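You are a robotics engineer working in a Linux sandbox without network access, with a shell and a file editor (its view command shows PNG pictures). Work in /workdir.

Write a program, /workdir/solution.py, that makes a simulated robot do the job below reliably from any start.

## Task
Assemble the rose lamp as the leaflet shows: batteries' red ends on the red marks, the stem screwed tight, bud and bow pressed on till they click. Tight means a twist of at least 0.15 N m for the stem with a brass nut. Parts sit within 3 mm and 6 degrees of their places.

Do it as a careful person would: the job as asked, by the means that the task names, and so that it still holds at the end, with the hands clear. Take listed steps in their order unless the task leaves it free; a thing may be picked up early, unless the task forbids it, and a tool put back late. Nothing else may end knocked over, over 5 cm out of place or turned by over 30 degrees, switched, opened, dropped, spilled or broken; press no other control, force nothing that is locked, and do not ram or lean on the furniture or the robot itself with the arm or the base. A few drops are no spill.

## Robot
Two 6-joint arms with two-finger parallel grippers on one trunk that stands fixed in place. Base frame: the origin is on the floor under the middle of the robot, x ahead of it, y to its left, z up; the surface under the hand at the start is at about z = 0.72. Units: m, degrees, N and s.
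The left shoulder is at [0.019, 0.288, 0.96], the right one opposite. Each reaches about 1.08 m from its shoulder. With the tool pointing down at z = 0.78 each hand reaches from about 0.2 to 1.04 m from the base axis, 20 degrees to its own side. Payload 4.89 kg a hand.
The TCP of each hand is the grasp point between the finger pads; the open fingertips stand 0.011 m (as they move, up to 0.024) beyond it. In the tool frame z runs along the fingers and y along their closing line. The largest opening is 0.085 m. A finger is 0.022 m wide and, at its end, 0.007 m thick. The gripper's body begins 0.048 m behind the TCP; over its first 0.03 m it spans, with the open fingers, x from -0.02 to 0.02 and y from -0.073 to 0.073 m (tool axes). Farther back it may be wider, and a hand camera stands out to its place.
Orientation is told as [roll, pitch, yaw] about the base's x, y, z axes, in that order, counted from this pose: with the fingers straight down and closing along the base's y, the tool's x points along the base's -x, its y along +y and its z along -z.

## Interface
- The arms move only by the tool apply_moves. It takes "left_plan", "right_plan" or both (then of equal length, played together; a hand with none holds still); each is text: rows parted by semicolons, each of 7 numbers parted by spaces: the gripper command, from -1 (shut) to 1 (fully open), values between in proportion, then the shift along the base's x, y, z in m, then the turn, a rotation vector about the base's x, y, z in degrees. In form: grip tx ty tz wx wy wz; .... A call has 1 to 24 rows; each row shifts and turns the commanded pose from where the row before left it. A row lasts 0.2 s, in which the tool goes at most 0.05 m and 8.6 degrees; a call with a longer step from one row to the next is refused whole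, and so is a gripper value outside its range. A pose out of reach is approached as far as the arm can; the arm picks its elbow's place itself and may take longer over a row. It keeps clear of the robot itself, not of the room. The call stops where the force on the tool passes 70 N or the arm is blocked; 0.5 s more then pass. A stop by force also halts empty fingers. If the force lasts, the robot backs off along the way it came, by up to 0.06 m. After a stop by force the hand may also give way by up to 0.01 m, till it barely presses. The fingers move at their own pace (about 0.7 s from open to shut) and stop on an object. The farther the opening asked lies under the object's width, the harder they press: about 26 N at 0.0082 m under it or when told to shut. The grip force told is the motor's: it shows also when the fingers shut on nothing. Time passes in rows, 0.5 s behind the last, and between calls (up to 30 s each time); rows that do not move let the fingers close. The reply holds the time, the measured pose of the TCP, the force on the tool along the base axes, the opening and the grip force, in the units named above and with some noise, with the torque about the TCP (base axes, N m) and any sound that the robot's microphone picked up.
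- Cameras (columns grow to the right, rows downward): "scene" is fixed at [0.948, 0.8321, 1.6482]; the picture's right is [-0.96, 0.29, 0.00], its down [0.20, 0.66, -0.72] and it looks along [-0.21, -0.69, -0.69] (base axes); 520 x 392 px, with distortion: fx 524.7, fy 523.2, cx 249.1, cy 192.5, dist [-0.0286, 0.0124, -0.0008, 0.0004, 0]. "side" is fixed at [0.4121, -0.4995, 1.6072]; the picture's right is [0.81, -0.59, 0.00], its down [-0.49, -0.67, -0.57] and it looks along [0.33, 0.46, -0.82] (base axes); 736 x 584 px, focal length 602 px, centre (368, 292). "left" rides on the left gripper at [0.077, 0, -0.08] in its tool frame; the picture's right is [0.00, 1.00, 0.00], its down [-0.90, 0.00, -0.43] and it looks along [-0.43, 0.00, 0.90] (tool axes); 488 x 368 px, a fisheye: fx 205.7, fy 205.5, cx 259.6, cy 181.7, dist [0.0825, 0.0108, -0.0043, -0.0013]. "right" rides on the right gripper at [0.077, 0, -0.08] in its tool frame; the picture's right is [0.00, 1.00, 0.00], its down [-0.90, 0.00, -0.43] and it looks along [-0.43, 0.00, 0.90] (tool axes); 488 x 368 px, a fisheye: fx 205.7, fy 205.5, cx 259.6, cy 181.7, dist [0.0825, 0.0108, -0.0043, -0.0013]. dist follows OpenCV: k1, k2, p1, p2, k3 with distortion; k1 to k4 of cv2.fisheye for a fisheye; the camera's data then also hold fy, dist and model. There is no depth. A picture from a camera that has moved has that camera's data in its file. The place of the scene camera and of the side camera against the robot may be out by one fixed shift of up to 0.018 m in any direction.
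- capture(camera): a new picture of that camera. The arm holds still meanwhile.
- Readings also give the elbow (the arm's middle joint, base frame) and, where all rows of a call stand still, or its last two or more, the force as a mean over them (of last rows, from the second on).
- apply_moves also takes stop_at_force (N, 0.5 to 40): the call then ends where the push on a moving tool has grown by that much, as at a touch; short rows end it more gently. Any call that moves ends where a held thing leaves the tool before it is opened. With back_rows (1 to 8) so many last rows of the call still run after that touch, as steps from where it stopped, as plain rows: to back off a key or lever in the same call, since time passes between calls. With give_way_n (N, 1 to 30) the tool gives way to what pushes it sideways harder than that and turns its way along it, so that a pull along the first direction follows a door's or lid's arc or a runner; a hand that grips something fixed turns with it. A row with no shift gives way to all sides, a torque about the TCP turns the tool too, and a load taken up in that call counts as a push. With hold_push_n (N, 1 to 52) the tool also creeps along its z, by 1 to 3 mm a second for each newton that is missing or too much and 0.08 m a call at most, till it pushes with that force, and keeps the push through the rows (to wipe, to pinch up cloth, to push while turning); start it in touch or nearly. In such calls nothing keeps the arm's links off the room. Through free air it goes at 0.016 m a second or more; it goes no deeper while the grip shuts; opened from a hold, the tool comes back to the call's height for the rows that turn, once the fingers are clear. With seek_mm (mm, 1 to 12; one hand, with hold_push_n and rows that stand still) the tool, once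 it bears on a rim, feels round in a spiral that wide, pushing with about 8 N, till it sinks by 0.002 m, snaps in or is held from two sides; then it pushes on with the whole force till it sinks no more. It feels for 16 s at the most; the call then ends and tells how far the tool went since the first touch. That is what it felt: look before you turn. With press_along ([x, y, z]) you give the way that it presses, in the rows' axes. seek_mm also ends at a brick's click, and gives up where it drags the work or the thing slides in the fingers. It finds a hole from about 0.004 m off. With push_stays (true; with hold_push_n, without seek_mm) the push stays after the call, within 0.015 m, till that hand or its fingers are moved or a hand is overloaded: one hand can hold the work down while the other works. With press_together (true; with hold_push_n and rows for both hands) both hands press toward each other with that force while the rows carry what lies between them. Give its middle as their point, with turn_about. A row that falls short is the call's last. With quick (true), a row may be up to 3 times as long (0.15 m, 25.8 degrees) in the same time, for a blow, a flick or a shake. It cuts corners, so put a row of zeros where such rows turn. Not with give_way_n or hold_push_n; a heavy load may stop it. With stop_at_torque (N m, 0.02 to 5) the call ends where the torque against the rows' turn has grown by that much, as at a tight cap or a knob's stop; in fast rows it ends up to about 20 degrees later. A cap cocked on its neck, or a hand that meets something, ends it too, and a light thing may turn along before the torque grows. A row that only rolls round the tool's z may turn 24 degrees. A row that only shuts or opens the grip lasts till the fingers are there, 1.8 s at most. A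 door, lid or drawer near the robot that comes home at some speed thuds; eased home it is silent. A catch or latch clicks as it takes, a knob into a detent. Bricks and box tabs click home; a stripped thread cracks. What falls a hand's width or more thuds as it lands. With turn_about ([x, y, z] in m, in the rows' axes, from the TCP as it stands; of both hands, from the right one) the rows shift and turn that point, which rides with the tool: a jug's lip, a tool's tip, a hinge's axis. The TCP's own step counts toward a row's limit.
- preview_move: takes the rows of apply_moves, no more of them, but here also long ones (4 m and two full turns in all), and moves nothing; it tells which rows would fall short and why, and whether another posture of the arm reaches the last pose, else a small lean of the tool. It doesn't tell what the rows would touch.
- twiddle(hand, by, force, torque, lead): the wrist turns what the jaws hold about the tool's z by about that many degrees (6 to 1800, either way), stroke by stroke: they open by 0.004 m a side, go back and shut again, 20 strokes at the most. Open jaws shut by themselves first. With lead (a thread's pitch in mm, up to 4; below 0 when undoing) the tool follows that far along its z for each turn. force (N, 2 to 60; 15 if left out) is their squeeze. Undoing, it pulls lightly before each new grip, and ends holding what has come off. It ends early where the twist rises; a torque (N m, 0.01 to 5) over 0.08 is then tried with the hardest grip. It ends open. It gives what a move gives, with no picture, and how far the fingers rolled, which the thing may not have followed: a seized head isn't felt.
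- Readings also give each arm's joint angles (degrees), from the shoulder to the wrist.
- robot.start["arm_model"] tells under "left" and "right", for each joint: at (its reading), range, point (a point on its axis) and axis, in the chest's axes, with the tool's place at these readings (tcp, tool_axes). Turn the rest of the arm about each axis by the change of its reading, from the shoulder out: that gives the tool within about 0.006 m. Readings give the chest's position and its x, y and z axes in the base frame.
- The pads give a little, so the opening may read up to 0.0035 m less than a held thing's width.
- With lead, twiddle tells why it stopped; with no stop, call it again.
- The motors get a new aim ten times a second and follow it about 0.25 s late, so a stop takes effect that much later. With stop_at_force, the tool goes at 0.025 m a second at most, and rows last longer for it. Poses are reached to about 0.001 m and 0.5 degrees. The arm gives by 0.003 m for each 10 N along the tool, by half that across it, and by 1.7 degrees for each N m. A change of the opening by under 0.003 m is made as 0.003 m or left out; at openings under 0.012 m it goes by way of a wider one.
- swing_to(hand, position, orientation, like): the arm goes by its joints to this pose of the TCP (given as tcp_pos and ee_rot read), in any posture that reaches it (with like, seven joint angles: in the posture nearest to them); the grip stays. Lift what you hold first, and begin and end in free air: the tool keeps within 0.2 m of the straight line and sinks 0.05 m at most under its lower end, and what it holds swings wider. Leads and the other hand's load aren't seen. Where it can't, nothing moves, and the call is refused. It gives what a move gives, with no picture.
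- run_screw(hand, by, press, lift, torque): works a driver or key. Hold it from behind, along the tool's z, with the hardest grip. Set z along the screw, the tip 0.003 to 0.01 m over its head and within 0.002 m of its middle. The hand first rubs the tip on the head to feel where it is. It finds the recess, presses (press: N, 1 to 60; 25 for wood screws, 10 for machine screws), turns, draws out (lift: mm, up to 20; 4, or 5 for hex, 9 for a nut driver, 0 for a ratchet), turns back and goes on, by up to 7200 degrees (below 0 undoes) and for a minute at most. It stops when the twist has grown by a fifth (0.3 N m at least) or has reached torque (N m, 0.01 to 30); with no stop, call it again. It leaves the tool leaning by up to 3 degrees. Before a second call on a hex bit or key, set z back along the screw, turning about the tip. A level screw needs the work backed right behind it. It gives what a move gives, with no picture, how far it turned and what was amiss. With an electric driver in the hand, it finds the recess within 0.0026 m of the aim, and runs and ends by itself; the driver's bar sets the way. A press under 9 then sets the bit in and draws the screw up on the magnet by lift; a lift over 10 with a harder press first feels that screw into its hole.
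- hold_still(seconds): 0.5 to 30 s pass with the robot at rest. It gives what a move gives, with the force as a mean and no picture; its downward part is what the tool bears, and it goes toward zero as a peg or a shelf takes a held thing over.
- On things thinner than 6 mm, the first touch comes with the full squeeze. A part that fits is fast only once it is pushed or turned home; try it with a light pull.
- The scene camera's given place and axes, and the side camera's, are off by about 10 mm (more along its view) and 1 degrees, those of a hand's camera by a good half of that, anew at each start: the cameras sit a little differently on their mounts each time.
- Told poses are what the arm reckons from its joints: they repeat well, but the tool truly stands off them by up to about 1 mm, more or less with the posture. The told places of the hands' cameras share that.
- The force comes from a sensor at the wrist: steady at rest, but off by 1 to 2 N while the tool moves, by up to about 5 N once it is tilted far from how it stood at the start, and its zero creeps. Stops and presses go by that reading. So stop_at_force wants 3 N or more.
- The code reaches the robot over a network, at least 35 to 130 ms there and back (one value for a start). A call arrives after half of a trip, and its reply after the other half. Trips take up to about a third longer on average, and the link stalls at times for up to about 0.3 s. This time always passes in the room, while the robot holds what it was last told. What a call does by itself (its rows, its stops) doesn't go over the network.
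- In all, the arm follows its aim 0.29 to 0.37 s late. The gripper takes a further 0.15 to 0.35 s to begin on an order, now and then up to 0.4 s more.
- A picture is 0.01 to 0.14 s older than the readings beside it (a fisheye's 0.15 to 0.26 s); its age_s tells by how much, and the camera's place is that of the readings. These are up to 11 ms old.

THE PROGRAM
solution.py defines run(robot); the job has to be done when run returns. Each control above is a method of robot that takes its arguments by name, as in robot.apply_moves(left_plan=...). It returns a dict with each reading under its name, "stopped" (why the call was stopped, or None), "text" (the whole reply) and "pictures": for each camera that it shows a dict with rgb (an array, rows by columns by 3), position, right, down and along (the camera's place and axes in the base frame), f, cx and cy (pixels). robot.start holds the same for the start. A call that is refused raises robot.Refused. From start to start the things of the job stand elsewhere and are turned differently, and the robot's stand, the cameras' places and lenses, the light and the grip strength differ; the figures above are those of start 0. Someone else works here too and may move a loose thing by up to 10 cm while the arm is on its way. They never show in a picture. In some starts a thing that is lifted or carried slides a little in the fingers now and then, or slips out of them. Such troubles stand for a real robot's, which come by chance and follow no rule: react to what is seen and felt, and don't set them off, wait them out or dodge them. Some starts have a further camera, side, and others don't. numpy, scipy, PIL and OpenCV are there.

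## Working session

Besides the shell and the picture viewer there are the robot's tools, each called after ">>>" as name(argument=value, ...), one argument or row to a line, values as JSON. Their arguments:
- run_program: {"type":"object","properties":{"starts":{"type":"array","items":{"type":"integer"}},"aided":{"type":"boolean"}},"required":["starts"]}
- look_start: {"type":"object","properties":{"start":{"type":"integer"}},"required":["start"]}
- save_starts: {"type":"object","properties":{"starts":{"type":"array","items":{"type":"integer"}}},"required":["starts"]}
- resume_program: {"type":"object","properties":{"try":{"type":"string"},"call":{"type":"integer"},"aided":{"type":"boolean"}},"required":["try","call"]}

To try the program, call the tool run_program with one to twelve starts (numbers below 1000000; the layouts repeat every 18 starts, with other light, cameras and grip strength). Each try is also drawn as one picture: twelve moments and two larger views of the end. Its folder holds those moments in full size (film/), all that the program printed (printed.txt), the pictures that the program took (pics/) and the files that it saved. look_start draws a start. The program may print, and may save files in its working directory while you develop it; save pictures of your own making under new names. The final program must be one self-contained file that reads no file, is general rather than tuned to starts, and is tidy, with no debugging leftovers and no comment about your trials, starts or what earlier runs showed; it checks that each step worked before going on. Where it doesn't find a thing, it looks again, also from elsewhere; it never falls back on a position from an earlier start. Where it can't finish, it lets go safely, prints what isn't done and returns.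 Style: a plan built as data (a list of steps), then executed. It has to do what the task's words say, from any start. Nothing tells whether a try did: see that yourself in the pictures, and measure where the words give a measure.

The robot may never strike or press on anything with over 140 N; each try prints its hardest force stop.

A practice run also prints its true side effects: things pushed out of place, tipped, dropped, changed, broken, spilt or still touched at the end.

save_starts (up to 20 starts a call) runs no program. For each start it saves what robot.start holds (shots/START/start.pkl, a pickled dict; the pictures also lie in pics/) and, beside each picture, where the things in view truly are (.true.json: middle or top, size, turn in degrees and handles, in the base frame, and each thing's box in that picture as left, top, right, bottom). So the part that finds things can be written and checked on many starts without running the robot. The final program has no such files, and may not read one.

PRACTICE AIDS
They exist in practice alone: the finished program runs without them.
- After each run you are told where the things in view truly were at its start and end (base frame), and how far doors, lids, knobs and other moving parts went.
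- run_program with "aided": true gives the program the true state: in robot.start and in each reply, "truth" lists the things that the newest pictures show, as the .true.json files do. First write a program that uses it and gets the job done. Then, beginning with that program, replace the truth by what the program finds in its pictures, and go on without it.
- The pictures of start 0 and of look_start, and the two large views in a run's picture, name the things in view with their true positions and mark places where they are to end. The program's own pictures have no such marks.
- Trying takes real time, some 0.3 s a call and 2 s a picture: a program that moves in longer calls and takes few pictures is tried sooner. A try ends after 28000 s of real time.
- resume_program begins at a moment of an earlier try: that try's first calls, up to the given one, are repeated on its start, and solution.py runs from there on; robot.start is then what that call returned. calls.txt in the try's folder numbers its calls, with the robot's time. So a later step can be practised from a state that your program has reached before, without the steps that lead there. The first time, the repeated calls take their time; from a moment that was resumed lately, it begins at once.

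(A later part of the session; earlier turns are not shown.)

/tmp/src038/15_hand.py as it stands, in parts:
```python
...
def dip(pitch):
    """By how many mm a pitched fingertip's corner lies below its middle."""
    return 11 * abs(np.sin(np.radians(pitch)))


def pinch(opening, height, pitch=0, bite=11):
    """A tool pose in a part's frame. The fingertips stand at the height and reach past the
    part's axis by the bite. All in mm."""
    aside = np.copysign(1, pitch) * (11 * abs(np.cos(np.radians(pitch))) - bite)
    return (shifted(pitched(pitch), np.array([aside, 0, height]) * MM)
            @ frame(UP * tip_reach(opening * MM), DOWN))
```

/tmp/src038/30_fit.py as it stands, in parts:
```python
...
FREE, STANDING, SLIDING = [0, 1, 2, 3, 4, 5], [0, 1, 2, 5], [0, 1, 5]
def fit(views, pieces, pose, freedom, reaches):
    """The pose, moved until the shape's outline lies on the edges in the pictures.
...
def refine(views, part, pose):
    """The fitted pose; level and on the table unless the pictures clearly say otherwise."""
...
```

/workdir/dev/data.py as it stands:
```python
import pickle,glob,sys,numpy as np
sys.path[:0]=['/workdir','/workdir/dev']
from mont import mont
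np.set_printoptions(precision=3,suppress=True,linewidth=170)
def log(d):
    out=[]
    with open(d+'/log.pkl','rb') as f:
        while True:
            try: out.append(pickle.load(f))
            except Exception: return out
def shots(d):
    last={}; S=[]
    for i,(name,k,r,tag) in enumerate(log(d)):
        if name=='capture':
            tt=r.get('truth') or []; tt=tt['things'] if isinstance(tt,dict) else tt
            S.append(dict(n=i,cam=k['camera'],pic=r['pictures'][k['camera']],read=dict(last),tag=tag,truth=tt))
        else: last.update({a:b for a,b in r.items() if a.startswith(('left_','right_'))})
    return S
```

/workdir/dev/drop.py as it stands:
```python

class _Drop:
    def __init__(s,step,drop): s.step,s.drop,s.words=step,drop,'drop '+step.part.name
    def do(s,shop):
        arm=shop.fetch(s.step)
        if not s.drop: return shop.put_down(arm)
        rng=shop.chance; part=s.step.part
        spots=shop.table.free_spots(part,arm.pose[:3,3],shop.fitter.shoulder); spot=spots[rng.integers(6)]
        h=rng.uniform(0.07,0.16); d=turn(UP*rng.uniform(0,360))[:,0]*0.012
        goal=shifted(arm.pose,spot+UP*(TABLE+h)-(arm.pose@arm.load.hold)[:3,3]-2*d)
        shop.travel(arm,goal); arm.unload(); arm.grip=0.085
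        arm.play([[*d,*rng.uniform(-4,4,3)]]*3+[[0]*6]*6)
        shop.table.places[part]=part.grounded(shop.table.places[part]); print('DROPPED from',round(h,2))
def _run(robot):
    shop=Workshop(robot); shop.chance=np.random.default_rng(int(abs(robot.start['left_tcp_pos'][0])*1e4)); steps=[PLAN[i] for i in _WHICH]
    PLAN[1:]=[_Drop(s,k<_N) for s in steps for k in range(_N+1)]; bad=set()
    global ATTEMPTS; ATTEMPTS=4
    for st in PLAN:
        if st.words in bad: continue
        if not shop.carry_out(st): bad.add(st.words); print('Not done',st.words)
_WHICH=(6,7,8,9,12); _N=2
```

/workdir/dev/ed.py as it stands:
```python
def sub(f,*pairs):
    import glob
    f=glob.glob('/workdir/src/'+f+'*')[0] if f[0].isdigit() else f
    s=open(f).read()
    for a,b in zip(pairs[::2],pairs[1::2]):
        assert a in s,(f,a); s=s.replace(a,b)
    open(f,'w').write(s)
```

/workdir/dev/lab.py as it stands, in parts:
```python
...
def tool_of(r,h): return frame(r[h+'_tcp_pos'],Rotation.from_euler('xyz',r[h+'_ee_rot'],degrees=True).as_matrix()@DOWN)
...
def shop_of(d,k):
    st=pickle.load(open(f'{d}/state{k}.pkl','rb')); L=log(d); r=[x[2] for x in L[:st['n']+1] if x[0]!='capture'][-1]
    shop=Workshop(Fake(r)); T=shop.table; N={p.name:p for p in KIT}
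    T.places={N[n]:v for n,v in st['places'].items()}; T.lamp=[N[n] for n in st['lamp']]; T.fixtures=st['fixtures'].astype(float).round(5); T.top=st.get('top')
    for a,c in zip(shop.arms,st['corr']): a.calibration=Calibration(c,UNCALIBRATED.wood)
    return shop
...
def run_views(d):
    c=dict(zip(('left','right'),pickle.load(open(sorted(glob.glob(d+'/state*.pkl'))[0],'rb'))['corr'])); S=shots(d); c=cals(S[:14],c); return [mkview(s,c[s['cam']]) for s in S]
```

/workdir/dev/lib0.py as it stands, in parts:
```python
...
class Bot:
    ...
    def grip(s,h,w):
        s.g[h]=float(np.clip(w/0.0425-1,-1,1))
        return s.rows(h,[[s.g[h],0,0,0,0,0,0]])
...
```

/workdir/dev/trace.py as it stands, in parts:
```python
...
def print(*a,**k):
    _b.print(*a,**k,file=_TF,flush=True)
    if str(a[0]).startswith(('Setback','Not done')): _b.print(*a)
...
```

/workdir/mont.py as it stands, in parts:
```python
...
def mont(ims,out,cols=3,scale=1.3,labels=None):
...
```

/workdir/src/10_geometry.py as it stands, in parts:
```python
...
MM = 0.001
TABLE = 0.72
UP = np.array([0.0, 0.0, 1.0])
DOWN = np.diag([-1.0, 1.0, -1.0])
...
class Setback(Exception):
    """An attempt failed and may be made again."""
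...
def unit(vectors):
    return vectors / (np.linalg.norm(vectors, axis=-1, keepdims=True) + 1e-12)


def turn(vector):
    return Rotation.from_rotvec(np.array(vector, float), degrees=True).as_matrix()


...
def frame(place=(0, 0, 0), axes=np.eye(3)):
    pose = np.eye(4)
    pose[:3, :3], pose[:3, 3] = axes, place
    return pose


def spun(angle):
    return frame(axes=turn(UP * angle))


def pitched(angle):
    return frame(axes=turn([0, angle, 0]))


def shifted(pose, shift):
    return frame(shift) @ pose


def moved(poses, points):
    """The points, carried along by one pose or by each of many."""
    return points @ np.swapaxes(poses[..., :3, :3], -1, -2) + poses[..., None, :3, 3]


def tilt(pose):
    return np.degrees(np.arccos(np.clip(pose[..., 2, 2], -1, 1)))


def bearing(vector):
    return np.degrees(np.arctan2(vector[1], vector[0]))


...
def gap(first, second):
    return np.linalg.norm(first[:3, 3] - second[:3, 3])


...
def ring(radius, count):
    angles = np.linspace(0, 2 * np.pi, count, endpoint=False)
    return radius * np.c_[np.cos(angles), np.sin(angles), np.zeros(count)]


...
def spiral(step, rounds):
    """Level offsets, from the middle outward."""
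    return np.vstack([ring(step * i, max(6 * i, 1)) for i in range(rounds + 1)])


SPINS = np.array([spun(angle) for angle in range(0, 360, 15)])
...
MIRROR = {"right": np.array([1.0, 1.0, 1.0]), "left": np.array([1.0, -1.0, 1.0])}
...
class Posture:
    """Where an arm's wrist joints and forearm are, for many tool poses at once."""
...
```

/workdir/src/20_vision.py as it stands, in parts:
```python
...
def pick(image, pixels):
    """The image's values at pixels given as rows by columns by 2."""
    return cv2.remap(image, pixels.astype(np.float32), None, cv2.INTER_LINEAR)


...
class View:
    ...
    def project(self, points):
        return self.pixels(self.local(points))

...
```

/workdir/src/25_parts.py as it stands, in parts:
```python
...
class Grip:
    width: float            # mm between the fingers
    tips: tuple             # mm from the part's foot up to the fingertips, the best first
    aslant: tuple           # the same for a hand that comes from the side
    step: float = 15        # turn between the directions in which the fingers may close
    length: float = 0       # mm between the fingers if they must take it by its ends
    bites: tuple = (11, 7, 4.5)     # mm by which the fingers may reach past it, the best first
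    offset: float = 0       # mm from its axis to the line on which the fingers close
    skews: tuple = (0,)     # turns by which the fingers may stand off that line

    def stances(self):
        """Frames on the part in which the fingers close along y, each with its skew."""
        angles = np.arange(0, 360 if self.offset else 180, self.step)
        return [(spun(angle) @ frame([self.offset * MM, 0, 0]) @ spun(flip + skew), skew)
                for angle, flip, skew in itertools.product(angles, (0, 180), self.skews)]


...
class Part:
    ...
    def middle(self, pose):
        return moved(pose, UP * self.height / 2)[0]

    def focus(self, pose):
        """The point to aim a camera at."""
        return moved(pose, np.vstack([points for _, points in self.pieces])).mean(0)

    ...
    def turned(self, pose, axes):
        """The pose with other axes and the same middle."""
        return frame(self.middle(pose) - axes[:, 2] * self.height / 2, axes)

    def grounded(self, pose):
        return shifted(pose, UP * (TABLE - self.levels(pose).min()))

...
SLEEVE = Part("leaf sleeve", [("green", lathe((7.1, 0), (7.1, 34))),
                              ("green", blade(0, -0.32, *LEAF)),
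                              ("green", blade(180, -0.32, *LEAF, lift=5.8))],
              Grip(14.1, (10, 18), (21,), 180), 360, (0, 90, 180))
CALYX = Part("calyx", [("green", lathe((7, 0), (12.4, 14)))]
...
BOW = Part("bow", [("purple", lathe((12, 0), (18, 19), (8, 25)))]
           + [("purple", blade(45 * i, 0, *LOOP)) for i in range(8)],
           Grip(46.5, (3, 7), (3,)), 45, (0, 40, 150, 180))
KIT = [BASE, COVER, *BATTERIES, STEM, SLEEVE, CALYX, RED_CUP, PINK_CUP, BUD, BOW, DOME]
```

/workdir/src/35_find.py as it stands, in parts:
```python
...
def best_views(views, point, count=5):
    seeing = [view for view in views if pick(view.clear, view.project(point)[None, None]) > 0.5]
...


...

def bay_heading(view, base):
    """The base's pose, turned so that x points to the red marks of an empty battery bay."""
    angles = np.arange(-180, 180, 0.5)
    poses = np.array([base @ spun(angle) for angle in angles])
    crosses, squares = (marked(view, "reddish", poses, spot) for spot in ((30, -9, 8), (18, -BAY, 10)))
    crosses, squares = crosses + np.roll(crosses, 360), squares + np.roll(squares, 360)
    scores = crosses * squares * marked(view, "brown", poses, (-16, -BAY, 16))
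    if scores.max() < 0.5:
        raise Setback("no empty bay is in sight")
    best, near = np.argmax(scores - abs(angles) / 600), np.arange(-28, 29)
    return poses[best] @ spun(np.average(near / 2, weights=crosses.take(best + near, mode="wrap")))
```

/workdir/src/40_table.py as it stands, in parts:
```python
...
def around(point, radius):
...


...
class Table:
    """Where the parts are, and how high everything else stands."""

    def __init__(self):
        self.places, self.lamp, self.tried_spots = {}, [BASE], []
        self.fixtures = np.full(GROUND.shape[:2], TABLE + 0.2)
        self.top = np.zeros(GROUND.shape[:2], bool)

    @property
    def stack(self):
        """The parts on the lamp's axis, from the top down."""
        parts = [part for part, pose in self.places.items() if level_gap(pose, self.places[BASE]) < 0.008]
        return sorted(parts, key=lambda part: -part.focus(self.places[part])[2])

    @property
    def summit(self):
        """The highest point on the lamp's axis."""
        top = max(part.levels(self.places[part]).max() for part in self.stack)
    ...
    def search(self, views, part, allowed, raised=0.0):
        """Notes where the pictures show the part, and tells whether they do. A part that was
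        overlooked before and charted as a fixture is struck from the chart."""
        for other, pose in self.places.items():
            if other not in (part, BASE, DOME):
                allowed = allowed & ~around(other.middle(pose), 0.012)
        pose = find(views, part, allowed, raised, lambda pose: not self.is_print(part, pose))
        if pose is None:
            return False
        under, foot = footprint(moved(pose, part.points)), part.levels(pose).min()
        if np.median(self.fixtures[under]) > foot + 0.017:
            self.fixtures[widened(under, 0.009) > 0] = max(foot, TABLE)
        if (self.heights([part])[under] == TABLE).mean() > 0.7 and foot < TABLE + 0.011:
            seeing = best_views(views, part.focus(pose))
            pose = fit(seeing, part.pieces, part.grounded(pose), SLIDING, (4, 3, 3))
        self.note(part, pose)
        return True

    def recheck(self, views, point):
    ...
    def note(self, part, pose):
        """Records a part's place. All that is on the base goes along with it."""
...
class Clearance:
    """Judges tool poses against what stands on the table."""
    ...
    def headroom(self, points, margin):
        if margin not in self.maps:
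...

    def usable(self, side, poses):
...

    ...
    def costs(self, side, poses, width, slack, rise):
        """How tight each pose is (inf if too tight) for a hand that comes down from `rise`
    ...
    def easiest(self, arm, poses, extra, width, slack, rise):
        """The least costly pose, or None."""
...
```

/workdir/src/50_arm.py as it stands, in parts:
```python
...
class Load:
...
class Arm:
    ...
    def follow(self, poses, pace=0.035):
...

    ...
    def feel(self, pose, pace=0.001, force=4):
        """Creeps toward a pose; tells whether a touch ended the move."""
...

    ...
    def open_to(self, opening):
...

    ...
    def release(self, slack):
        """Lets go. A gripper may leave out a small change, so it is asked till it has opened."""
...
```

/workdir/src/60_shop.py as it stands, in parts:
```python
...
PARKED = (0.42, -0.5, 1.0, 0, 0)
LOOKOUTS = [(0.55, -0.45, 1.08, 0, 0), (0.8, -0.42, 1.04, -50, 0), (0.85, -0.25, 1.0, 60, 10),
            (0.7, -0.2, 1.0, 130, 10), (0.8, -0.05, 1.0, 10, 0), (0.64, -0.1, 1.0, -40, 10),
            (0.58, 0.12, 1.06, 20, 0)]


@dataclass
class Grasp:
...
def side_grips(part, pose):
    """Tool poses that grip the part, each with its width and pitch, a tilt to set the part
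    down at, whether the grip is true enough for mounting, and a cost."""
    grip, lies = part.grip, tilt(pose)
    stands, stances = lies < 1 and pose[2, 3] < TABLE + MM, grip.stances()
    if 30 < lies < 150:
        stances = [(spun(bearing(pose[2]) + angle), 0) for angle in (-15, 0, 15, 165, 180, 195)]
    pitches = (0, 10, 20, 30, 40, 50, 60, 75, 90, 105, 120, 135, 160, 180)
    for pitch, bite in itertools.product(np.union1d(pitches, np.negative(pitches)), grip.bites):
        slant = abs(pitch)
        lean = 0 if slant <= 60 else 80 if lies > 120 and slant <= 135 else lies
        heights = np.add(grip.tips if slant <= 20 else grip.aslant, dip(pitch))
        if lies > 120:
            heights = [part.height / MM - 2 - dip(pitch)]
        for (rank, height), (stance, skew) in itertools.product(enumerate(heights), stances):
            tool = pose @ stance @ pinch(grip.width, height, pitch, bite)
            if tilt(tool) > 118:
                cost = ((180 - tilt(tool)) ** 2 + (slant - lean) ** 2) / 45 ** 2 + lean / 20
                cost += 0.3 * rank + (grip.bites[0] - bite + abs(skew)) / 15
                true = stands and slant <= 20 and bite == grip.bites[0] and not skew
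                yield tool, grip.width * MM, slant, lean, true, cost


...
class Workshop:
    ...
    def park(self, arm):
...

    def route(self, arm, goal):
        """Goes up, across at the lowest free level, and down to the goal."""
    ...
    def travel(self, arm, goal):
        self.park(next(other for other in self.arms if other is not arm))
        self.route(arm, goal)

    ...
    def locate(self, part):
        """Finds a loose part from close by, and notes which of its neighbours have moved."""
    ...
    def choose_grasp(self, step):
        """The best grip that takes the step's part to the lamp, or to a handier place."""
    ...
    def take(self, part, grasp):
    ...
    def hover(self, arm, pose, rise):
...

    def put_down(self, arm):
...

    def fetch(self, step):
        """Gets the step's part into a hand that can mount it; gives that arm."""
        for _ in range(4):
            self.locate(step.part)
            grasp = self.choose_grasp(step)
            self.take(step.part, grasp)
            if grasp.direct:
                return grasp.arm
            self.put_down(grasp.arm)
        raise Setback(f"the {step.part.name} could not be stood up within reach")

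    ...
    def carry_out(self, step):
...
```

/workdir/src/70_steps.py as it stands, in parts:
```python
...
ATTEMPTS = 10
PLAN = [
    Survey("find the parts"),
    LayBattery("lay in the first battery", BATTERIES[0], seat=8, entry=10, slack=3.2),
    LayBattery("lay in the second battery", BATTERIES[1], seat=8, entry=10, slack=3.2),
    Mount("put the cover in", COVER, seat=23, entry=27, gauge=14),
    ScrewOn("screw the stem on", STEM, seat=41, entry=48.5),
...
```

View /workdir/v/a.png

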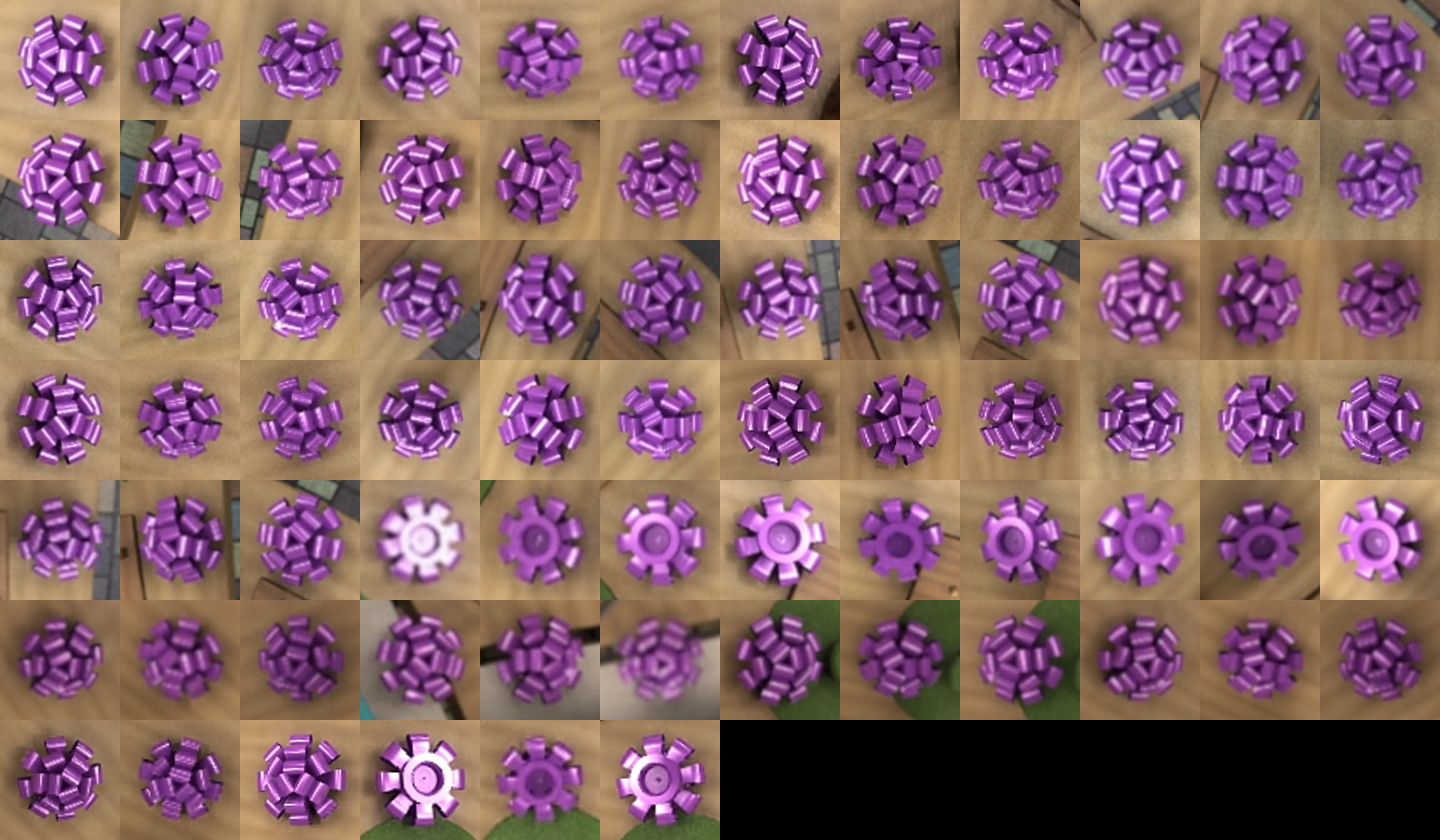

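```bash
cd /workdir && ./py - <<'E'
from ed import sub
sub('25','''    skews: tuple = (0,) ''','''    foot: float = 0         # mm of its foot that are all the fingers can get at when it lies
    skews: tuple = (0,) ''','Grip(14.1, (10, 18), (21,), 180)','Grip(14.1, (10, 18), (21,), 180, foot=10)','45, (0, 40, 150, 180))','45, (0, 40))')
sub('35','''def bay_heading(''','''def right_way_up(views, bow):
    """The bow's pose, turned over if need be: a smooth ring on top of it is its socket's rim."""
    rings = moved(bow, spiral(0.001, 5)[:, None] + ring(0.0105, 32) + UP * BOW.height * (tilt(bow) < 90))
    shades = [pick(view.logs, view.project(rings))[..., 2] for view in views]
    ripple = np.median([abs(shade - np.roll(shade, 2, axis=1)).mean(1).min() for shade in shades])
    return BOW.turned(bow, (bow @ pitched(180 * ((ripple < 0.085) == (tilt(bow) < 90))))[:3, :3])


def bay_heading(''')
sub('40','''        if (self.heights([part])[under] == TABLE).mean() > 0.7 and foot < TABLE + 0.011:
            seeing = best_views(views, part.focus(pose))
            pose = fit(seeing, part.pieces, part.grounded(pose), SLIDING, (4, 3, 3))
        self.note(part, pose)
''','''        seeing = best_views(views, part.focus(pose))
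        if (self.heights([part])[under] == TABLE).mean() > 0.7 and foot < TABLE + 0.011:
            pose = fit(seeing, part.pieces, part.grounded(pose), SLIDING, (4, 3, 3))
        self.note(part, right_way_up(seeing, pose) if part is BOW else pose)
''')
sub('60','''        lean = 0 if slant <= 60 else 80 if lies > 120 and slant <= 135 else lies
''','''        lean = 0 if slant <= 60 else slant - 55 if lies > 120 and slant <= 135 else lies
''','''        if lies > 120:
            heights = [''','''        if grip.foot and lies > 30:
            heights = [grip.foot - dip(pitch)] if pitch <= -90 else []
        elif lies > 120:
            heights = [''','''        self.park(next(other for other in self.arms if other is not arm))
''','''        self.park(self.other(arm))
''','''    @property
    def fitter(self):''','''    def other(self, arm):
        return next(other for other in self.arms if other is not arm)

    @property
    def fitter(self):''','''    def fetch(self, step):''','''    def hand_over(self, giver):
        """Passes a part that is held by its foot to the other hand, which takes it from its top."""
        taker, part, given = self.other(giver), giver.load.part, np.linalg.inv(giver.load.hold)
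        width, taken = part.grip.width * MM, pinch(part.grip.width, part.grip.tips[-1])
        ways = unit(given[:3, 2] + [taken[:3, 2], -taken[:3, 2]])
        axes = Rotation.align_vectors([-UP, unit(taker.shoulder - giver.shoulder)], ways)[0].as_matrix()
        self.hover(giver, frame(MEETING, axes) @ given, 0)
        pose = giver.pose @ giver.load.hold
        tools = pose @ taken @ [spun(0), spun(180)]
        tool = tools[abs(Posture(taker.side, tools).roll).argmin()]
        taker.open_to(width + 0.02)
        self.route(taker, tool @ frame(-UP * 0.05))
        if taker.feel(tool, 0.002, 5) and gap(taker.pose, tool) > 0.006:
            taker.follow([tool @ frame(-UP * 0.05)])
            raise Setback(f"the {part.name} could not be handed over")
        taker.open_to(0)
        hold = np.linalg.inv(taker.pose) @ pose
        giver.release(0.008)
        taker.load = Load(part, hold, hold, 0)
        del self.table.places[part]
        giver.follow([giver.pose @ frame(-UP * 0.06)], 0.012)
        return taker

    def fetch(self, step):''','''            self.put_down(grasp.arm)
''','''            by_foot = step.part.grip.foot and 30 < tilt(grasp.pose @ grasp.arm.load.hold) < 120
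            self.put_down(self.hand_over(grasp.arm) if by_foot else grasp.arm)
''','''LOOKOUTS = [''','''LOOKOUTS = [''','''(0.58, 0.12, 1.06, 20, 0)]
''','''(0.58, 0.12, 1.06, 20, 0)]
MEETING = (0.72, 0, 0.95)
''')
sub('/workdir/dev/drop.py','h=rng.uniform(0.07,0.16)','h=rng.uniform(0.045,0.08)','''        shop.travel(arm,goal);''','''        if part is SLEEVE: goal=goal@frame(axes=turn([rng.choice([-1,1])*28,0,0]))
        if part is BOW: goal=goal@pitched(-40)
        shop.travel(arm,goal);''','_WHICH=(6,7,8,9,12); _N=2','_WHICH=(6,12); _N=3')
E
./mk dev/drop.py; ./py - <<'E'
from lab import *
d='runs/041_start17'; shop=shop_of(d,1); T=shop.table; A=run_views(d)
T.search([v for v in A if v.s['n']<=178][-3:],SLEEVE,around(np.array([0.638,-0.26]),0.04))
g=shop.choose_grasp(PLAN[6]); print(g.arm.side,180-tilt(g.pose),g.lean,g.opening); hold=np.linalg.inv(g.pose)@T.places[SLEEVE]; given=np.linalg.inv(hold); print(given.round(3))
for giver in shop.arms:
    taker=shop.other(giver); taken=pinch(14.1,18); ways = unit(given[:3, 2] + [taken[:3, 2], -taken[:3, 2]])
    axes = Rotation.align_vectors([-UP, unit(taker.shoulder - giver.shoulder)], ways)[0].as_matrix(); P=frame(MEETING,axes)
    p=Posture(giver.side,P@given); q=Posture(taker.side,P@taken@[spun(0),spun(180)]); print(p.roll,p.span,p.reachable,q.roll,q.reachable,(P@given)[:3,2],(P@taken)[:3,2])
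E
```

```text
left 24.17897604338353 80.82102395661647 0.030100000000000002
[[-0.004  1.    -0.015  0.   ]
 [-0.259 -0.016 -0.966  0.022]
 [-0.966  0.     0.259 -0.007]
 [ 0.     0.     0.     1.   ]]
79.52939112120785 0.5960337962959619 True [   7.556 -172.444] [ True False] [-0.    -0.793 -0.609] [ 0.     0.793 -0.609]
-79.52939112120787 0.5960337962959619 True [170.637  -9.363] [False  True] [-0.     0.793 -0.609] [ 0.    -0.793 -0.609]
```

>>> run_program(
  starts=[17,9,5],
  aided=true,
)

```text
start 17: the program ran to its end; ended at 1183 s after 601 calls; force stops 0; side effects: rl leaves on the floor; picture: runs/042_start17/film.png
truly, at the start (base frame, m): round lamp base middle [0.759, -0.156, 0.745], turned -97.0 degrees; white battery with a red end middle [0.573, -0.394, 0.727], turned -125.0 degrees; white battery with a red end middle [0.609, -0.004, 0.727], turned -88.0 degrees; moss green cover middle [0.795, -0.3, 0.729], turned -90.0 degrees; sleeve with two leaves middle [0.653, 0.069, 0.737], turned -178.0 degrees; pale green calyx middle [0.83, -0.024, 0.728], turned -172.0 degrees; wide red petal cup middle [0.837, 0.264, 0.737], turned -135.0 degrees; narrow pink petal cup middle [0.63, 0.167, 0.739], turned -7.0 degrees; clear dome middle [0.671, -0.352, 0.813], turned -96.0 degrees; stem with a brass nut middle [0.793, 0.064, 0.739], turned 90.0 degrees; cream light bud middle [0.719, 0.136, 0.739], turned -25.0 degrees; purple rosette bow middle [0.573, -0.209, 0.732], turned 176.0 degrees; gold grooved post middle [0.735, 0.255, 0.812], turned -180.0 degrees; yellow posy middle [0.68, 0.255, 0.754], turned -90.0 degrees; white name card middle [0.62, 0.295, 0.745], turned -90.0 degrees; gold grooved post middle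 [0.735, 0.335, 0.812], turned -180.0 degrees
truly, at the end (base frame, m): round lamp base middle [0.759, -0.156, 0.745], turned -97.0 degrees; white battery with a red end middle [0.573, -0.394, 0.727], turned -125.0 degrees; white battery with a red end middle [0.609, -0.004, 0.727], turned -88.0 degrees; moss green cover middle [0.795, -0.3, 0.729], turned -90.0 degrees; pale green calyx middle [0.83, -0.024, 0.728], turned -172.0 degrees; wide red petal cup middle [0.837, 0.264, 0.737], turned -135.0 degrees; narrow pink petal cup middle [0.63, 0.167, 0.739], turned -7.0 degrees; clear dome middle [0.671, -0.352, 0.813], turned -96.0 degrees; stem with a brass nut middle [0.793, 0.064, 0.739], turned 90.0 degrees; cream light bud middle [0.719, 0.136, 0.739], turned -25.0 degrees; purple rosette bow middle [0.682, -0.156, 0.741], turned 12.0 degrees; rose lamp leaflet middle [0.98, -0.056, 0.853], turned -88.0 degrees; gold grooved post middle [0.735, 0.255, 0.812], turned -180.0 degrees; pink flower crown middle [0.62, 0.5, 0.751], turned -90.0 degrees; yellow posy middle [0.68, 0.255, 0.754], turned -90.0 degrees; white name card middle [0.62, 0.295, 0.745], turned -90.0 degrees
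Setback at 'drop leaf sleeve': the leaf sleeve was not found.
Setback at 'drop leaf sleeve': the leaf sleeve was not found.
Setback at 'drop leaf sleeve': the leaf sleeve was not found.
Setback at 'drop leaf sleeve': the leaf sleeve was not found.
Not done drop leaf sleeve
Setback at 'drop bow': the bow was not found.
Setback at 'drop bow': the bow was not found.
Setback at 'drop bow': the bow was not found.
Setback at 'drop bow': the bow was not found.
Not done drop bow

start 9: the program ran to its end; ended at 594 s after 322 calls; force stops 1, the hardest at 105 N; side effects: none; picture: runs/042_start9/film.png
truly, at the start (base frame, m): round lamp base middle [0.765, -0.211, 0.745], turned -88.0 degrees; white battery with a red end middle [0.597, -0.019, 0.727], turned 45.0 degrees; white battery with a red end middle [0.854, -0.172, 0.727], turned 88.0 degrees; moss green cover middle [0.764, -0.351, 0.729], turned -83.0 degrees; sleeve with two leaves middle [0.631, -0.147, 0.743], turned 173.0 degrees; pale green calyx middle [0.644, -0.341, 0.728], turned 36.0 degrees; wide red petal cup middle [0.821, 0.06, 0.739], turned 79.0 degrees; narrow pink petal cup middle [0.793, 0.209, 0.739], turned 127.0 degrees; clear dome middle [0.623, -0.445, 0.813], turned 3.0 degrees; stem with a brass nut middle [0.764, -0.067, 0.739], turned -24.0 degrees; cream light bud middle [0.682, -0.276, 0.729], turned 129.0 degrees; purple rosette bow middle [0.815, -0.452, 0.732], turned 98.0 degrees; gold grooved post middle [0.735, 0.205, 0.812], turned -180.0 degrees; yellow posy middle [0.68, 0.205, 0.754], turned -90.0 degrees; gold grooved post middle [0.735, 0.285, 0.812], turned -180.0 degrees; white name card middle [0.62, 0.245, 0.745], turned -90.0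 degrees
truly, at the end (base frame, m): round lamp base middle [0.765, -0.211, 0.745], turned -88.0 degrees; white battery with a red end middle [0.597, -0.019, 0.727], turned 45.0 degrees; white battery with a red end middle [0.854, -0.172, 0.727], turned 88.0 degrees; moss green cover middle [0.764, -0.351, 0.729], turned -83.0 degrees; sleeve with two leaves middle [0.906, -0.529, 0.73], turned 178.0 degrees; pale green calyx middle [0.644, -0.341, 0.728], turned 36.0 degrees; wide red petal cup middle [0.821, 0.06, 0.739], turned 79.0 degrees; narrow pink petal cup middle [0.793, 0.209, 0.739], turned 127.0 degrees; clear dome middle [0.623, -0.445, 0.813], turned 2.0 degrees; stem with a brass nut middle [0.766, -0.063, 0.739], turned 49.0 degrees; cream light bud middle [0.682, -0.276, 0.729], turned 129.0 degrees; purple rosette bow middle [0.857, -0.467, 0.732], turned 72.0 degrees; folded teal t-shirt middle [0.7, -0.672, 0.751], turned -89.0 degrees; folded teal t-shirt middle [0.704, -0.679, 0.73], turned -91.0 degrees; pink flower crown middle [0.62, 0.45, 0.751], turned -90.0 degrees; gift box leaflet middle [0.984, -0.77, 0.853], turned -90.0 degrees
Setback at 'drop leaf sleeve': no hand can get at the leaf sleeve.
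Setback at 'drop leaf sleeve': no hand can get at the leaf sleeve.
Setback at 'drop leaf sleeve': no hand can get at the leaf sleeve.
Setback at 'drop leaf sleeve': no hand can get at the leaf sleeve.
Not done drop leaf sleeve
Setback at 'drop bow': the right arm was stopped: stopped in row 19 (right hand): the force on the tool passed its limit at 105 N (the readings are from after the stop); the commanded pose is now the measured one.
Setback at 'drop bow': the right arm was stopped: stopped in row 15 (right hand): the arm was blocked (forearm on something outside); the commanded pose is now the measured one.
Setback at 'drop bow': the right arm was stopped: stopped in row 16 (right hand): the arm was blocked (forearm on something outside); the commanded pose is now the measured one.
Setback at 'drop bow': the bow has moved.
Not done drop bow

start 5: the program ran to its end; ended at 1237 s after 648 calls; force stops 0; side effects: rl bow on the floor; picture: runs/042_start5/film.png
truly, at the start (base frame, m): round lamp base middle [0.764, -0.031, 0.745], turned -85.0 degrees; white battery with a red end middle [0.689, -0.047, 0.727], turned -105.0 degrees; white battery with a red end middle [0.843, 0.084, 0.727], turned 85.0 degrees; moss green cover middle [0.754, -0.284, 0.729], turned -20.0 degrees; sleeve with two leaves middle [0.593, 0.077, 0.737], turned -109.0 degrees; pale green calyx middle [0.65, 0.077, 0.729], turned 101.0 degrees; wide red petal cup middle [0.936, 0.322, 0.737], turned 166.0 degrees; narrow pink petal cup middle [0.606, 0.274, 0.739], turned -9.0 degrees; clear dome middle [0.61, -0.29, 0.813], turned -93.0 degrees; stem with a brass nut middle [0.755, 0.12, 0.738], turned 177.0 degrees; cream light bud middle [0.832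, 0.211, 0.729], turned -29.0 degrees; purple rosette bow middle [0.632, -0.182, 0.732], turned -20.0 degrees; gold grooved post middle [0.735, 0.355, 0.812], turned -180.0 degrees; yellow posy middle [0.68, 0.355, 0.754], turned -90.0 degrees; gold grooved post middle [0.735, 0.435, 0.812], turned -180.0 degrees; white name card middle [0.62, 0.395, 0.745], turned -90.0 degrees
truly, at the end (base frame, m): 
Setback at 'drop leaf sleeve': no hand can get at the leaf sleeve.
Setback at 'drop leaf sleeve': no hand can get at the leaf sleeve.
Setback at 'drop leaf sleeve': no hand can get at the leaf sleeve.
Setback at 'drop leaf sleeve': no hand can get at the leaf sleeve.
Not done drop leaf sleeve
Setback at 'drop bow': the right arm has no free way.
Setback at 'drop bow': the bow could not be stood up within reach.
Setback at 'drop bow': the bow was not found.
Setback at 'drop bow': the bow was not found.
Setback at 'drop bow': the bow was not found.
Not done drop bow
```

```bash
cd /workdir && for s in 17 9 5; do echo "#### $s"; grep "DROPPED\|locate\|grasp\|Setback\|>>\|took\| put" runs/042_start$s/trace.txt | sed 's/true tilt/tt/; s/  */ /g; s/Setback at .drop [a-z ]*.:/!/; s/| err \[[^]]*\]//; s/leaf sleeve/sl/' | cut -c1-110 | uniq | head -48; done
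```

```text
#### 17
 71 locate sl [0.653 0.0688 0.737 ] tilt 0  tt 0
 71 grasp left direct tilt 0 open 0.030 roll -22 cost 0.00
 83 took 0.0109 seen-hold [-1.8 -0.4 0. ]
 >> 84 162.5 ['left hand out of reach, approached as far as the arm can: row 16 (row 16: joint 3 at its end (1
 >> 86 165.9 ['heard: thud, thud, thud, thud']
DROPPED from 0.08
! the sl was not found.
 286 locate bow [ 0.5727 -0.209 0.7325] tilt 0  tt 0
 286 grasp right direct tilt 0 open 0.062 roll 9 cost 0.00
 298 took 0.0449 seen-hold [ 0.7 -0.6 -0. ]
DROPPED from 0.07
! the bow was not found.
#### 9
 68 locate sl [ 0.6319 -0.1466 0.737 ] tilt 0  tt 0
 68 grasp right direct tilt 0 open 0.030 roll 19 cost 0.00
 80 took 0.0132 seen-hold [-0.3 1.9 -0. ]
DROPPED from 0.06
 101 locate sl [ 0.9053 -0.4177 0.731 ] tilt 81  tt 80
 101 grasp right relay lean 81 tilt 9 open 0.030 roll 61 cost 0.63
 113 took 0.0113 seen-hold [ 0.1 1.4 -0. ]
 137 put [ 0.683 -0.136 0.837] tilt 0
 148 locate sl [ 0.6845 -0.1364 0.737 ] tilt 0  tt 0
 148 grasp right direct tilt 0 open 0.030 roll 18 cost 0.00
 160 took 0.0137 seen-hold [-0.7 0.3 0. ]
DROPPED from 0.08
 180 locate sl [ 0.9051 -0.5291 0.7309] tilt 81  tt 80
! no hand can get at the sl.
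 189 locate sl [ 0.9051 -0.5292 0.7309] tilt 81  tt 80
! no hand can get at the sl.
 198 locate sl [ 0.9053 -0.529 0.7308] tilt 81  tt 80
! no hand can get at the sl.
 207 locate sl [ 0.9051 -0.529 0.7308] tilt 81  tt 80
! no hand can get at the sl.
 217 locate bow [ 0.8158 -0.4522 0.7325] tilt 0  tt 0
 217 grasp right direct tilt 0 open 0.062 roll 6 cost 0.00
 229 took 0.0456 seen-hold [ 1.5 -1.3 0. ]
 >> 230 427.8 ['stopped in row 19 (right hand): the force on the tool passed its limit at 105 N (the readings 
! the right arm was stopped: stopped in row 19 (right hand): the force on the tool passed its limit at 105 N (
 241 put [ 0.843 -0.43 0.814] tilt 0
 250 locate bow [ 0.8433 -0.4295 0.7325] tilt 0  tt 0
 250 grasp right direct tilt 0 open 0.062 roll 5 cost 0.00
 262 took 0.0461 seen-hold [ 1.3 -1.5 -0. ]
 >> 263 486.6 ['the right forearm leant on something, up to 90 N', 'stopped in row 15 (right hand): the arm wa
! the right arm was stopped: stopped in row 15 (right hand): the arm was blocked (forearm on something outside
 273 put [ 0.893 -0.426 0.816] tilt 1
 282 locate bow [ 0.8937 -0.426 0.7325] tilt 0  tt 0
 282 grasp right direct tilt 0 open 0.062 roll 36 cost 0.01
 294 took 0.0456 seen-hold [ 1. -0.5 0. ]
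 >> 295 546.7 ['the right forearm leant on something, up to 37 N', 'stopped in row 16 (right hand): the arm wa
! the right arm was stopped: stopped in row 16 (right hand): the arm was blocked (forearm on something outside
 306 put [ 0.804 -0.462 0.815] tilt 0
 315 locate bow [ 0.8044 -0.4622 0.7325] tilt 0  tt 0
 315 grasp right direct tilt 0 open 0.062 roll 17 cost 0.00
! the bow has moved.
#### 5
 70 locate sl [0.5927 0.0771 0.737 ] tilt 0  tt 0
 70 grasp right direct tilt 0 open 0.030 roll -39 cost 0.21
 84 took 0.0136 seen-hold [0.9 1.3 0. ]
DROPPED from 0.07
 104 locate sl [ 0.7788 -0.1581 0.7309] tilt 80  tt 80
 104 grasp left relay lean 80 tilt 10 open 0.030 roll -45 cost 0.02
 119 took 0.0113 seen-hold [-0.6 2.4 0.1]
 143 put [ 0.744 -0.149 0.835] tilt 0
 152 locate sl [ 0.749 -0.1493 0.737 ] tilt 0  tt 0
 152 grasp right direct tilt 0 open 0.030 roll -14 cost 0.00
 164 took 0.014 seen-hold [1.4 0.9 0. ]
DROPPED from 0.07
 184 locate sl [ 0.7984 -0.1186 0.731 ] tilt 81  tt 80
! no hand can get at the sl.
 193 locate sl [ 0.7985 -0.1187 0.7309] tilt 81  tt 80
! no hand can get at the sl.
 202 locate sl [ 0.7984 -0.1187 0.7309] tilt 81  tt 80
! no hand can get at the sl.
 211 locate sl [ 0.7985 -0.1188 0.7309] tilt 81  tt 80
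! no hand can get at the sl.
 220 locate bow [ 0.6315 -0.1816 0.7325] tilt 0  tt 0
 220 grasp right direct tilt 10 open 0.062 roll 106 cost 0.70
 233 took 0.0449 seen-hold [ 1. -0.6 -0.2]
DROPPED from 0.05
 254 locate bow [ 0.7163 -0.2808 0.7325] tilt 0  tt 0
 254 grasp right direct tilt 20 open 0.062 roll -164 cost 0.45
 267 took 0.046 seen-hold [-4. 1.4 1.4]
! the right arm has no free way.
 278 put [ 0.859 -0.278 0.818] tilt 20
 287 locate bow [ 0.8654 -0.2722 0.7325] tilt 0  tt 0
 287 grasp right direct tilt 0 open 0.062 roll 1 cost 0.00
 299 took 0.0449 seen-hold [1.4 0.5 0. ]
 >> 301 560.1 ['the right forearm leant on something, up to 5 N']
DROPPED from 0.07
 323 locate bow [ 1.0036 -0.2342 0.7325] tilt 180  tt 180
 323 grasp right relay lean 80 tilt 45 open 0.062 roll -36 cost 0.21
 334 took 0.0449 seen-hold [-0.9 -0.2 0.9]
 346 put [ 0.691 -0.137 0.822] tilt 55
 365 locate bow [ 0.6666 -0.0896 0.7325] tilt 180  tt 180
 365 grasp right relay lean 80 tilt 45 open 0.062 roll 13 cost 0.22
 377 took 0.046 seen-hold [-5. 0.6 5. ]
 388 put [0.622 0.175 0.826] tilt 55
 408 locate bow [0.5695 0.2 0.7325] tilt 180  tt 180
 408 grasp right relay lean 80 tilt 45 open 0.062 roll -5 cost 0.00
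 422 took 0.0449 seen-hold [ 0. 0.8 -0. ]
 431 put [0.612 0.125 0.822] tilt 55
 451 locate bow [0.5687 0.1543 0.7325] tilt 180  tt 135
 451 grasp left relay lean 80 tilt 45 open 0.062 roll -3 cost 0.00
```

```bash
cd /workdir && ./py - <<'E'
from lab import *
d='runs/042_start9'; shop=shop_of(d,0); L=log(d); C=Clearance(shop.table)
for n in (230,263,295):
    P=tool_of(L[n][2],'right'); print(n,P[:3,3].round(3),C.usable('right',P[None]),C.headroom(Posture('right',P[None]).joints,0.066))
d='runs/042_start17'; shop=shop_of(d,0); A=run_views(d); V=[v for v in A if v.s['n']>302][:3]
for rests in ((0,40),(0,40,80)):
    BOW.rests=rests; print(shop.table.search(V,BOW,around(np.array([0.68,-0.15]),0.25)),BOW.middle(shop.table.places[BOW]),tilt(shop.table.places[BOW]))
print([t for t in (lambda t:t['things'] if isinstance(t,dict) else t)(log(d)[V[0].s['n']][2]['truth']) if 'bow' in t['name']][0]['tilt'])
ims=[v.rgb for v in V]
for d,n,pt in (('runs/042_start5',184,(0.798,-0.119)),('runs/042_start9',180,(0.905,-0.529))):
    shop=shop_of(d,0); T=shop.table; A=run_views(d); V=[v for v in A if v.s['n']<=n][-3:]; T.search(V,SLEEVE,around(np.array(pt),0.04)); ims.append(V[0].rgb)
    G=list(side_grips(SLEEVE,T.places[SLEEVE])); tools=np.array([g[0] for g in G]); C=Clearance(T,[SLEEVE]); print(len(G),bearing(T.places[SLEEVE][:3,2]))
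    for side in MIRROR:
        p=Posture(side,tools); print(side,p.reachable.sum(),p.roll.min().round(),p.roll.max().round(),abs(p.roll).min().round(),p.span.min().round(3),C.usable(side,tools).sum(),np.isfinite(C.costs(side,tools,0.014,0.008,0.04)).sum())
mont(ims,'v/a.png',3,0.8)
E
```

```text
230 [ 0.753 -0.477  0.888] [ True] [0.14]
263 [ 0.878 -0.446  0.82 ] [False] [0.036]
295 [ 0.854 -0.451  0.831] [False] [0.056]
True [ 0.684 -0.156  0.739] 127.71429424269867
True [ 0.684 -0.156  0.739] 127.71429424269867
125
36 153.83876771717036
right 18 -172.0 -140.0 140.0 0.677 14 0
left 0 -177.0 179.0 167.0 0.851 0 0
36 -91.66452087262621
right 35 76.0 95.0 76.0 0.673 8 0
left 0 43.0 56.0 43.0 1.011 0 0
```

View /workdir/v/a.png

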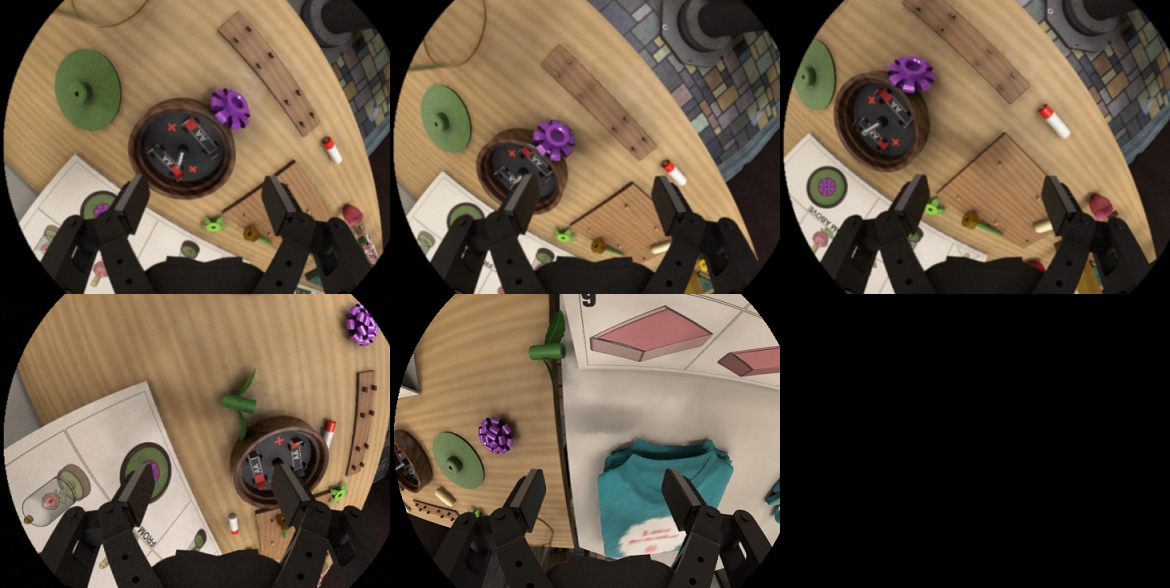

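```bash
cd /workdir && ./py - <<'E'
from ed import sub
sub('35','''    return BOW.turned(bow, (bow @ pitched(180 * ((ripple < 0.085) == (tilt(bow) < 90))))[:3, :3])
''','''    if (ripple < 0.085) == (tilt(bow) > 90):
        return bow
    return refine(views, BOW, fit(views, BOW.pieces, BOW.turned(bow, bow[:3, :3] @ DOWN), FREE, (6, 4)))
''')
sub('10','int(height / 0.034) + 2','int(height / 0.024) + 2','gap(start, goal) / 0.03,','gap(start, goal) / 0.024,')
sub('50','pace=0.035','pace=0.025')
sub('60','''if pitch <= -90 else []''','''if slant >= 90 else []''','slant - 55 if lies > 120','slant - 58 if lies > 120',
'''        """Passes a part that is held by its foot to the other hand, which takes it from its top."""
        taker, part, given = self.other(giver), giver.load.part, np.linalg.inv(giver.load.hold)
        width, taken = part.grip.width * MM, pinch(part.grip.width, part.grip.tips[-1])
''','''        """Passes a part that is held from its foot to the other hand, which takes it from its top."""
        taker, part, given = self.other(giver), giver.load.part, np.linalg.inv(giver.load.hold)
        stances = [stance for stance, skew in part.grip.stances() if not skew]
        crosswise = min(stances, key=lambda stance: abs(stance[:3, 1] @ given[:3, 1]))
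        width, taken = part.grip.width * MM, crosswise @ pinch(part.grip.width, part.grip.tips[-1])
''','''        if taker.feel(tool, 0.002, 5) and gap(taker.pose, tool) > 0.006:
            taker.follow([tool @ frame(-UP * 0.05)])
            raise Setback(f"the {part.name} could not be handed over")
        taker.open_to(0)
''','''        taker.feel(tool, 0.002, 5)
        if gap(taker.pose, tool) > 0.006 or not taker.closes_on(width):
            taker.follow([tool @ frame(-UP * 0.05)])
            raise Setback(f"the {part.name} could not be handed over")
''','''        arm.open_to(0)
        if not 0.97 * grasp.width - 0.0037 < arm.opening < 1.06 * grasp.width + 0.0015:
            arm.open_to(grasp.opening)
''','''        if not arm.closes_on(grasp.width):
''','''            by_foot = step.part.grip.foot and 30 < tilt(grasp.pose @ grasp.arm.load.hold) < 120
            self.put_down(self.hand_over(grasp.arm) if by_foot else grasp.arm)
''','''            arm = grasp.arm
            if tilt(grasp.pose @ arm.load.hold) > (30 if step.part.grip.foot else 120):
                with suppress(NoWay):
                    arm = self.hand_over(arm)
            self.put_down(arm)
''')
sub('50','''    def unload(self):''','''    def closes_on(self, width):
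        """Shuts the fingers; opens them again unless they hold something of about this width."""
        before = self.grip
        self.open_to(0)
        if not (holds := 0.97 * width - 0.0037 < self.opening < 1.06 * width + 0.0015):
            self.open_to(before)
        return holds

    def unload(self):''')
E
cat > dev/drop.py <<'E'

class _Drop:
    """lays the part down on its side / upside down, gently"""
    def __init__(s,step,drop): s.step,s.drop,s.words=step,drop,'drop '+step.part.name
    def do(s,shop):
        if not s.drop: return shop.put_down(shop.fetch(s.step))
        part=s.step.part; T=shop.table
        for k in range(2):
            if k==0: shop.put_down(shop.fetch(s.step))
            shop.locate(part); pose=T.places[part]; g=part.grip; arm=shop.fitter
            if tilt(pose)>(30 if part is SLEEVE else 120): return
            if part is SLEEVE: tools=np.array([pose@st@pinch(g.width,18) for st,sk in g.stances()])
            else: tools=np.array([pose@st@pinch(g.width,g.aslant[0]+dip(p),p,g.bites[0]) for st,sk in g.stances() if not sk for p in (-60,60)])
            tool=Clearance(T,[part]).easiest(arm,tools,0,g.width*MM,0.012,0.05)
            if tool is None: raise Setback('scenario: no grip')
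            shop.take(part,Grasp(arm,tool,g.width*MM,g.width*MM+0.012,0.05,122,False))
            if part is SLEEVE:
                old=shop.stands; tl=np.linalg.inv(arm.load.hold); P=part.grounded(frame(axes=turn([45,0,0])))
                shop.stands=lambda p,h,l,spots:(np.concatenate([shifted(SPINS@P@tl,x) for x in spots]),shop.chance.uniform(0,1,24*len(spots)))
            try: T.tried_spots=[np.zeros(3)]*2; shop.put_down(arm)
            finally:
                if part is SLEEVE: shop.stands=old
            print('DROPPED')
def _run(robot):
    shop=Workshop(robot); shop.chance=np.random.default_rng(int(abs(robot.start['left_tcp_pos'][0])*1e4)); steps=[PLAN[i] for i in _WHICH]
    PLAN[1:]=[_Drop(s,k) for s in steps for k in (1,0)]; bad=set()
    global ATTEMPTS; ATTEMPTS=3
    for st in PLAN:
        if st.words in bad: continue
        if not shop.carry_out(st): bad.add(st.words); print('Not done',st.words)
_WHICH=(6,6,12,7,8,9)
E
./mk dev/drop.py
cat > dtr <<'E'
#!/bin/bash
for d in runs/$1_*; do echo "#### $d"; grep "DROPPED\|locate\|grasp\|Setback\|>>\|took\| put" $d/trace.txt | sed 's/true tilt/tt/; s/  */ /g; s/Setback at .drop [a-z ]*.:/!/; s/| err \[[^]]*\]//; s/leaf sleeve/sl/; s/seen-hold.*//; s/open.*//' | cut -c1-130 | awk '/DROPPED/{p=7;next} /^!|>>/{print;next} p>0{print; p--; if(/ tt 0/)p=0}'; done
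E
chmod +x dtr
```

```text
(no output)
```

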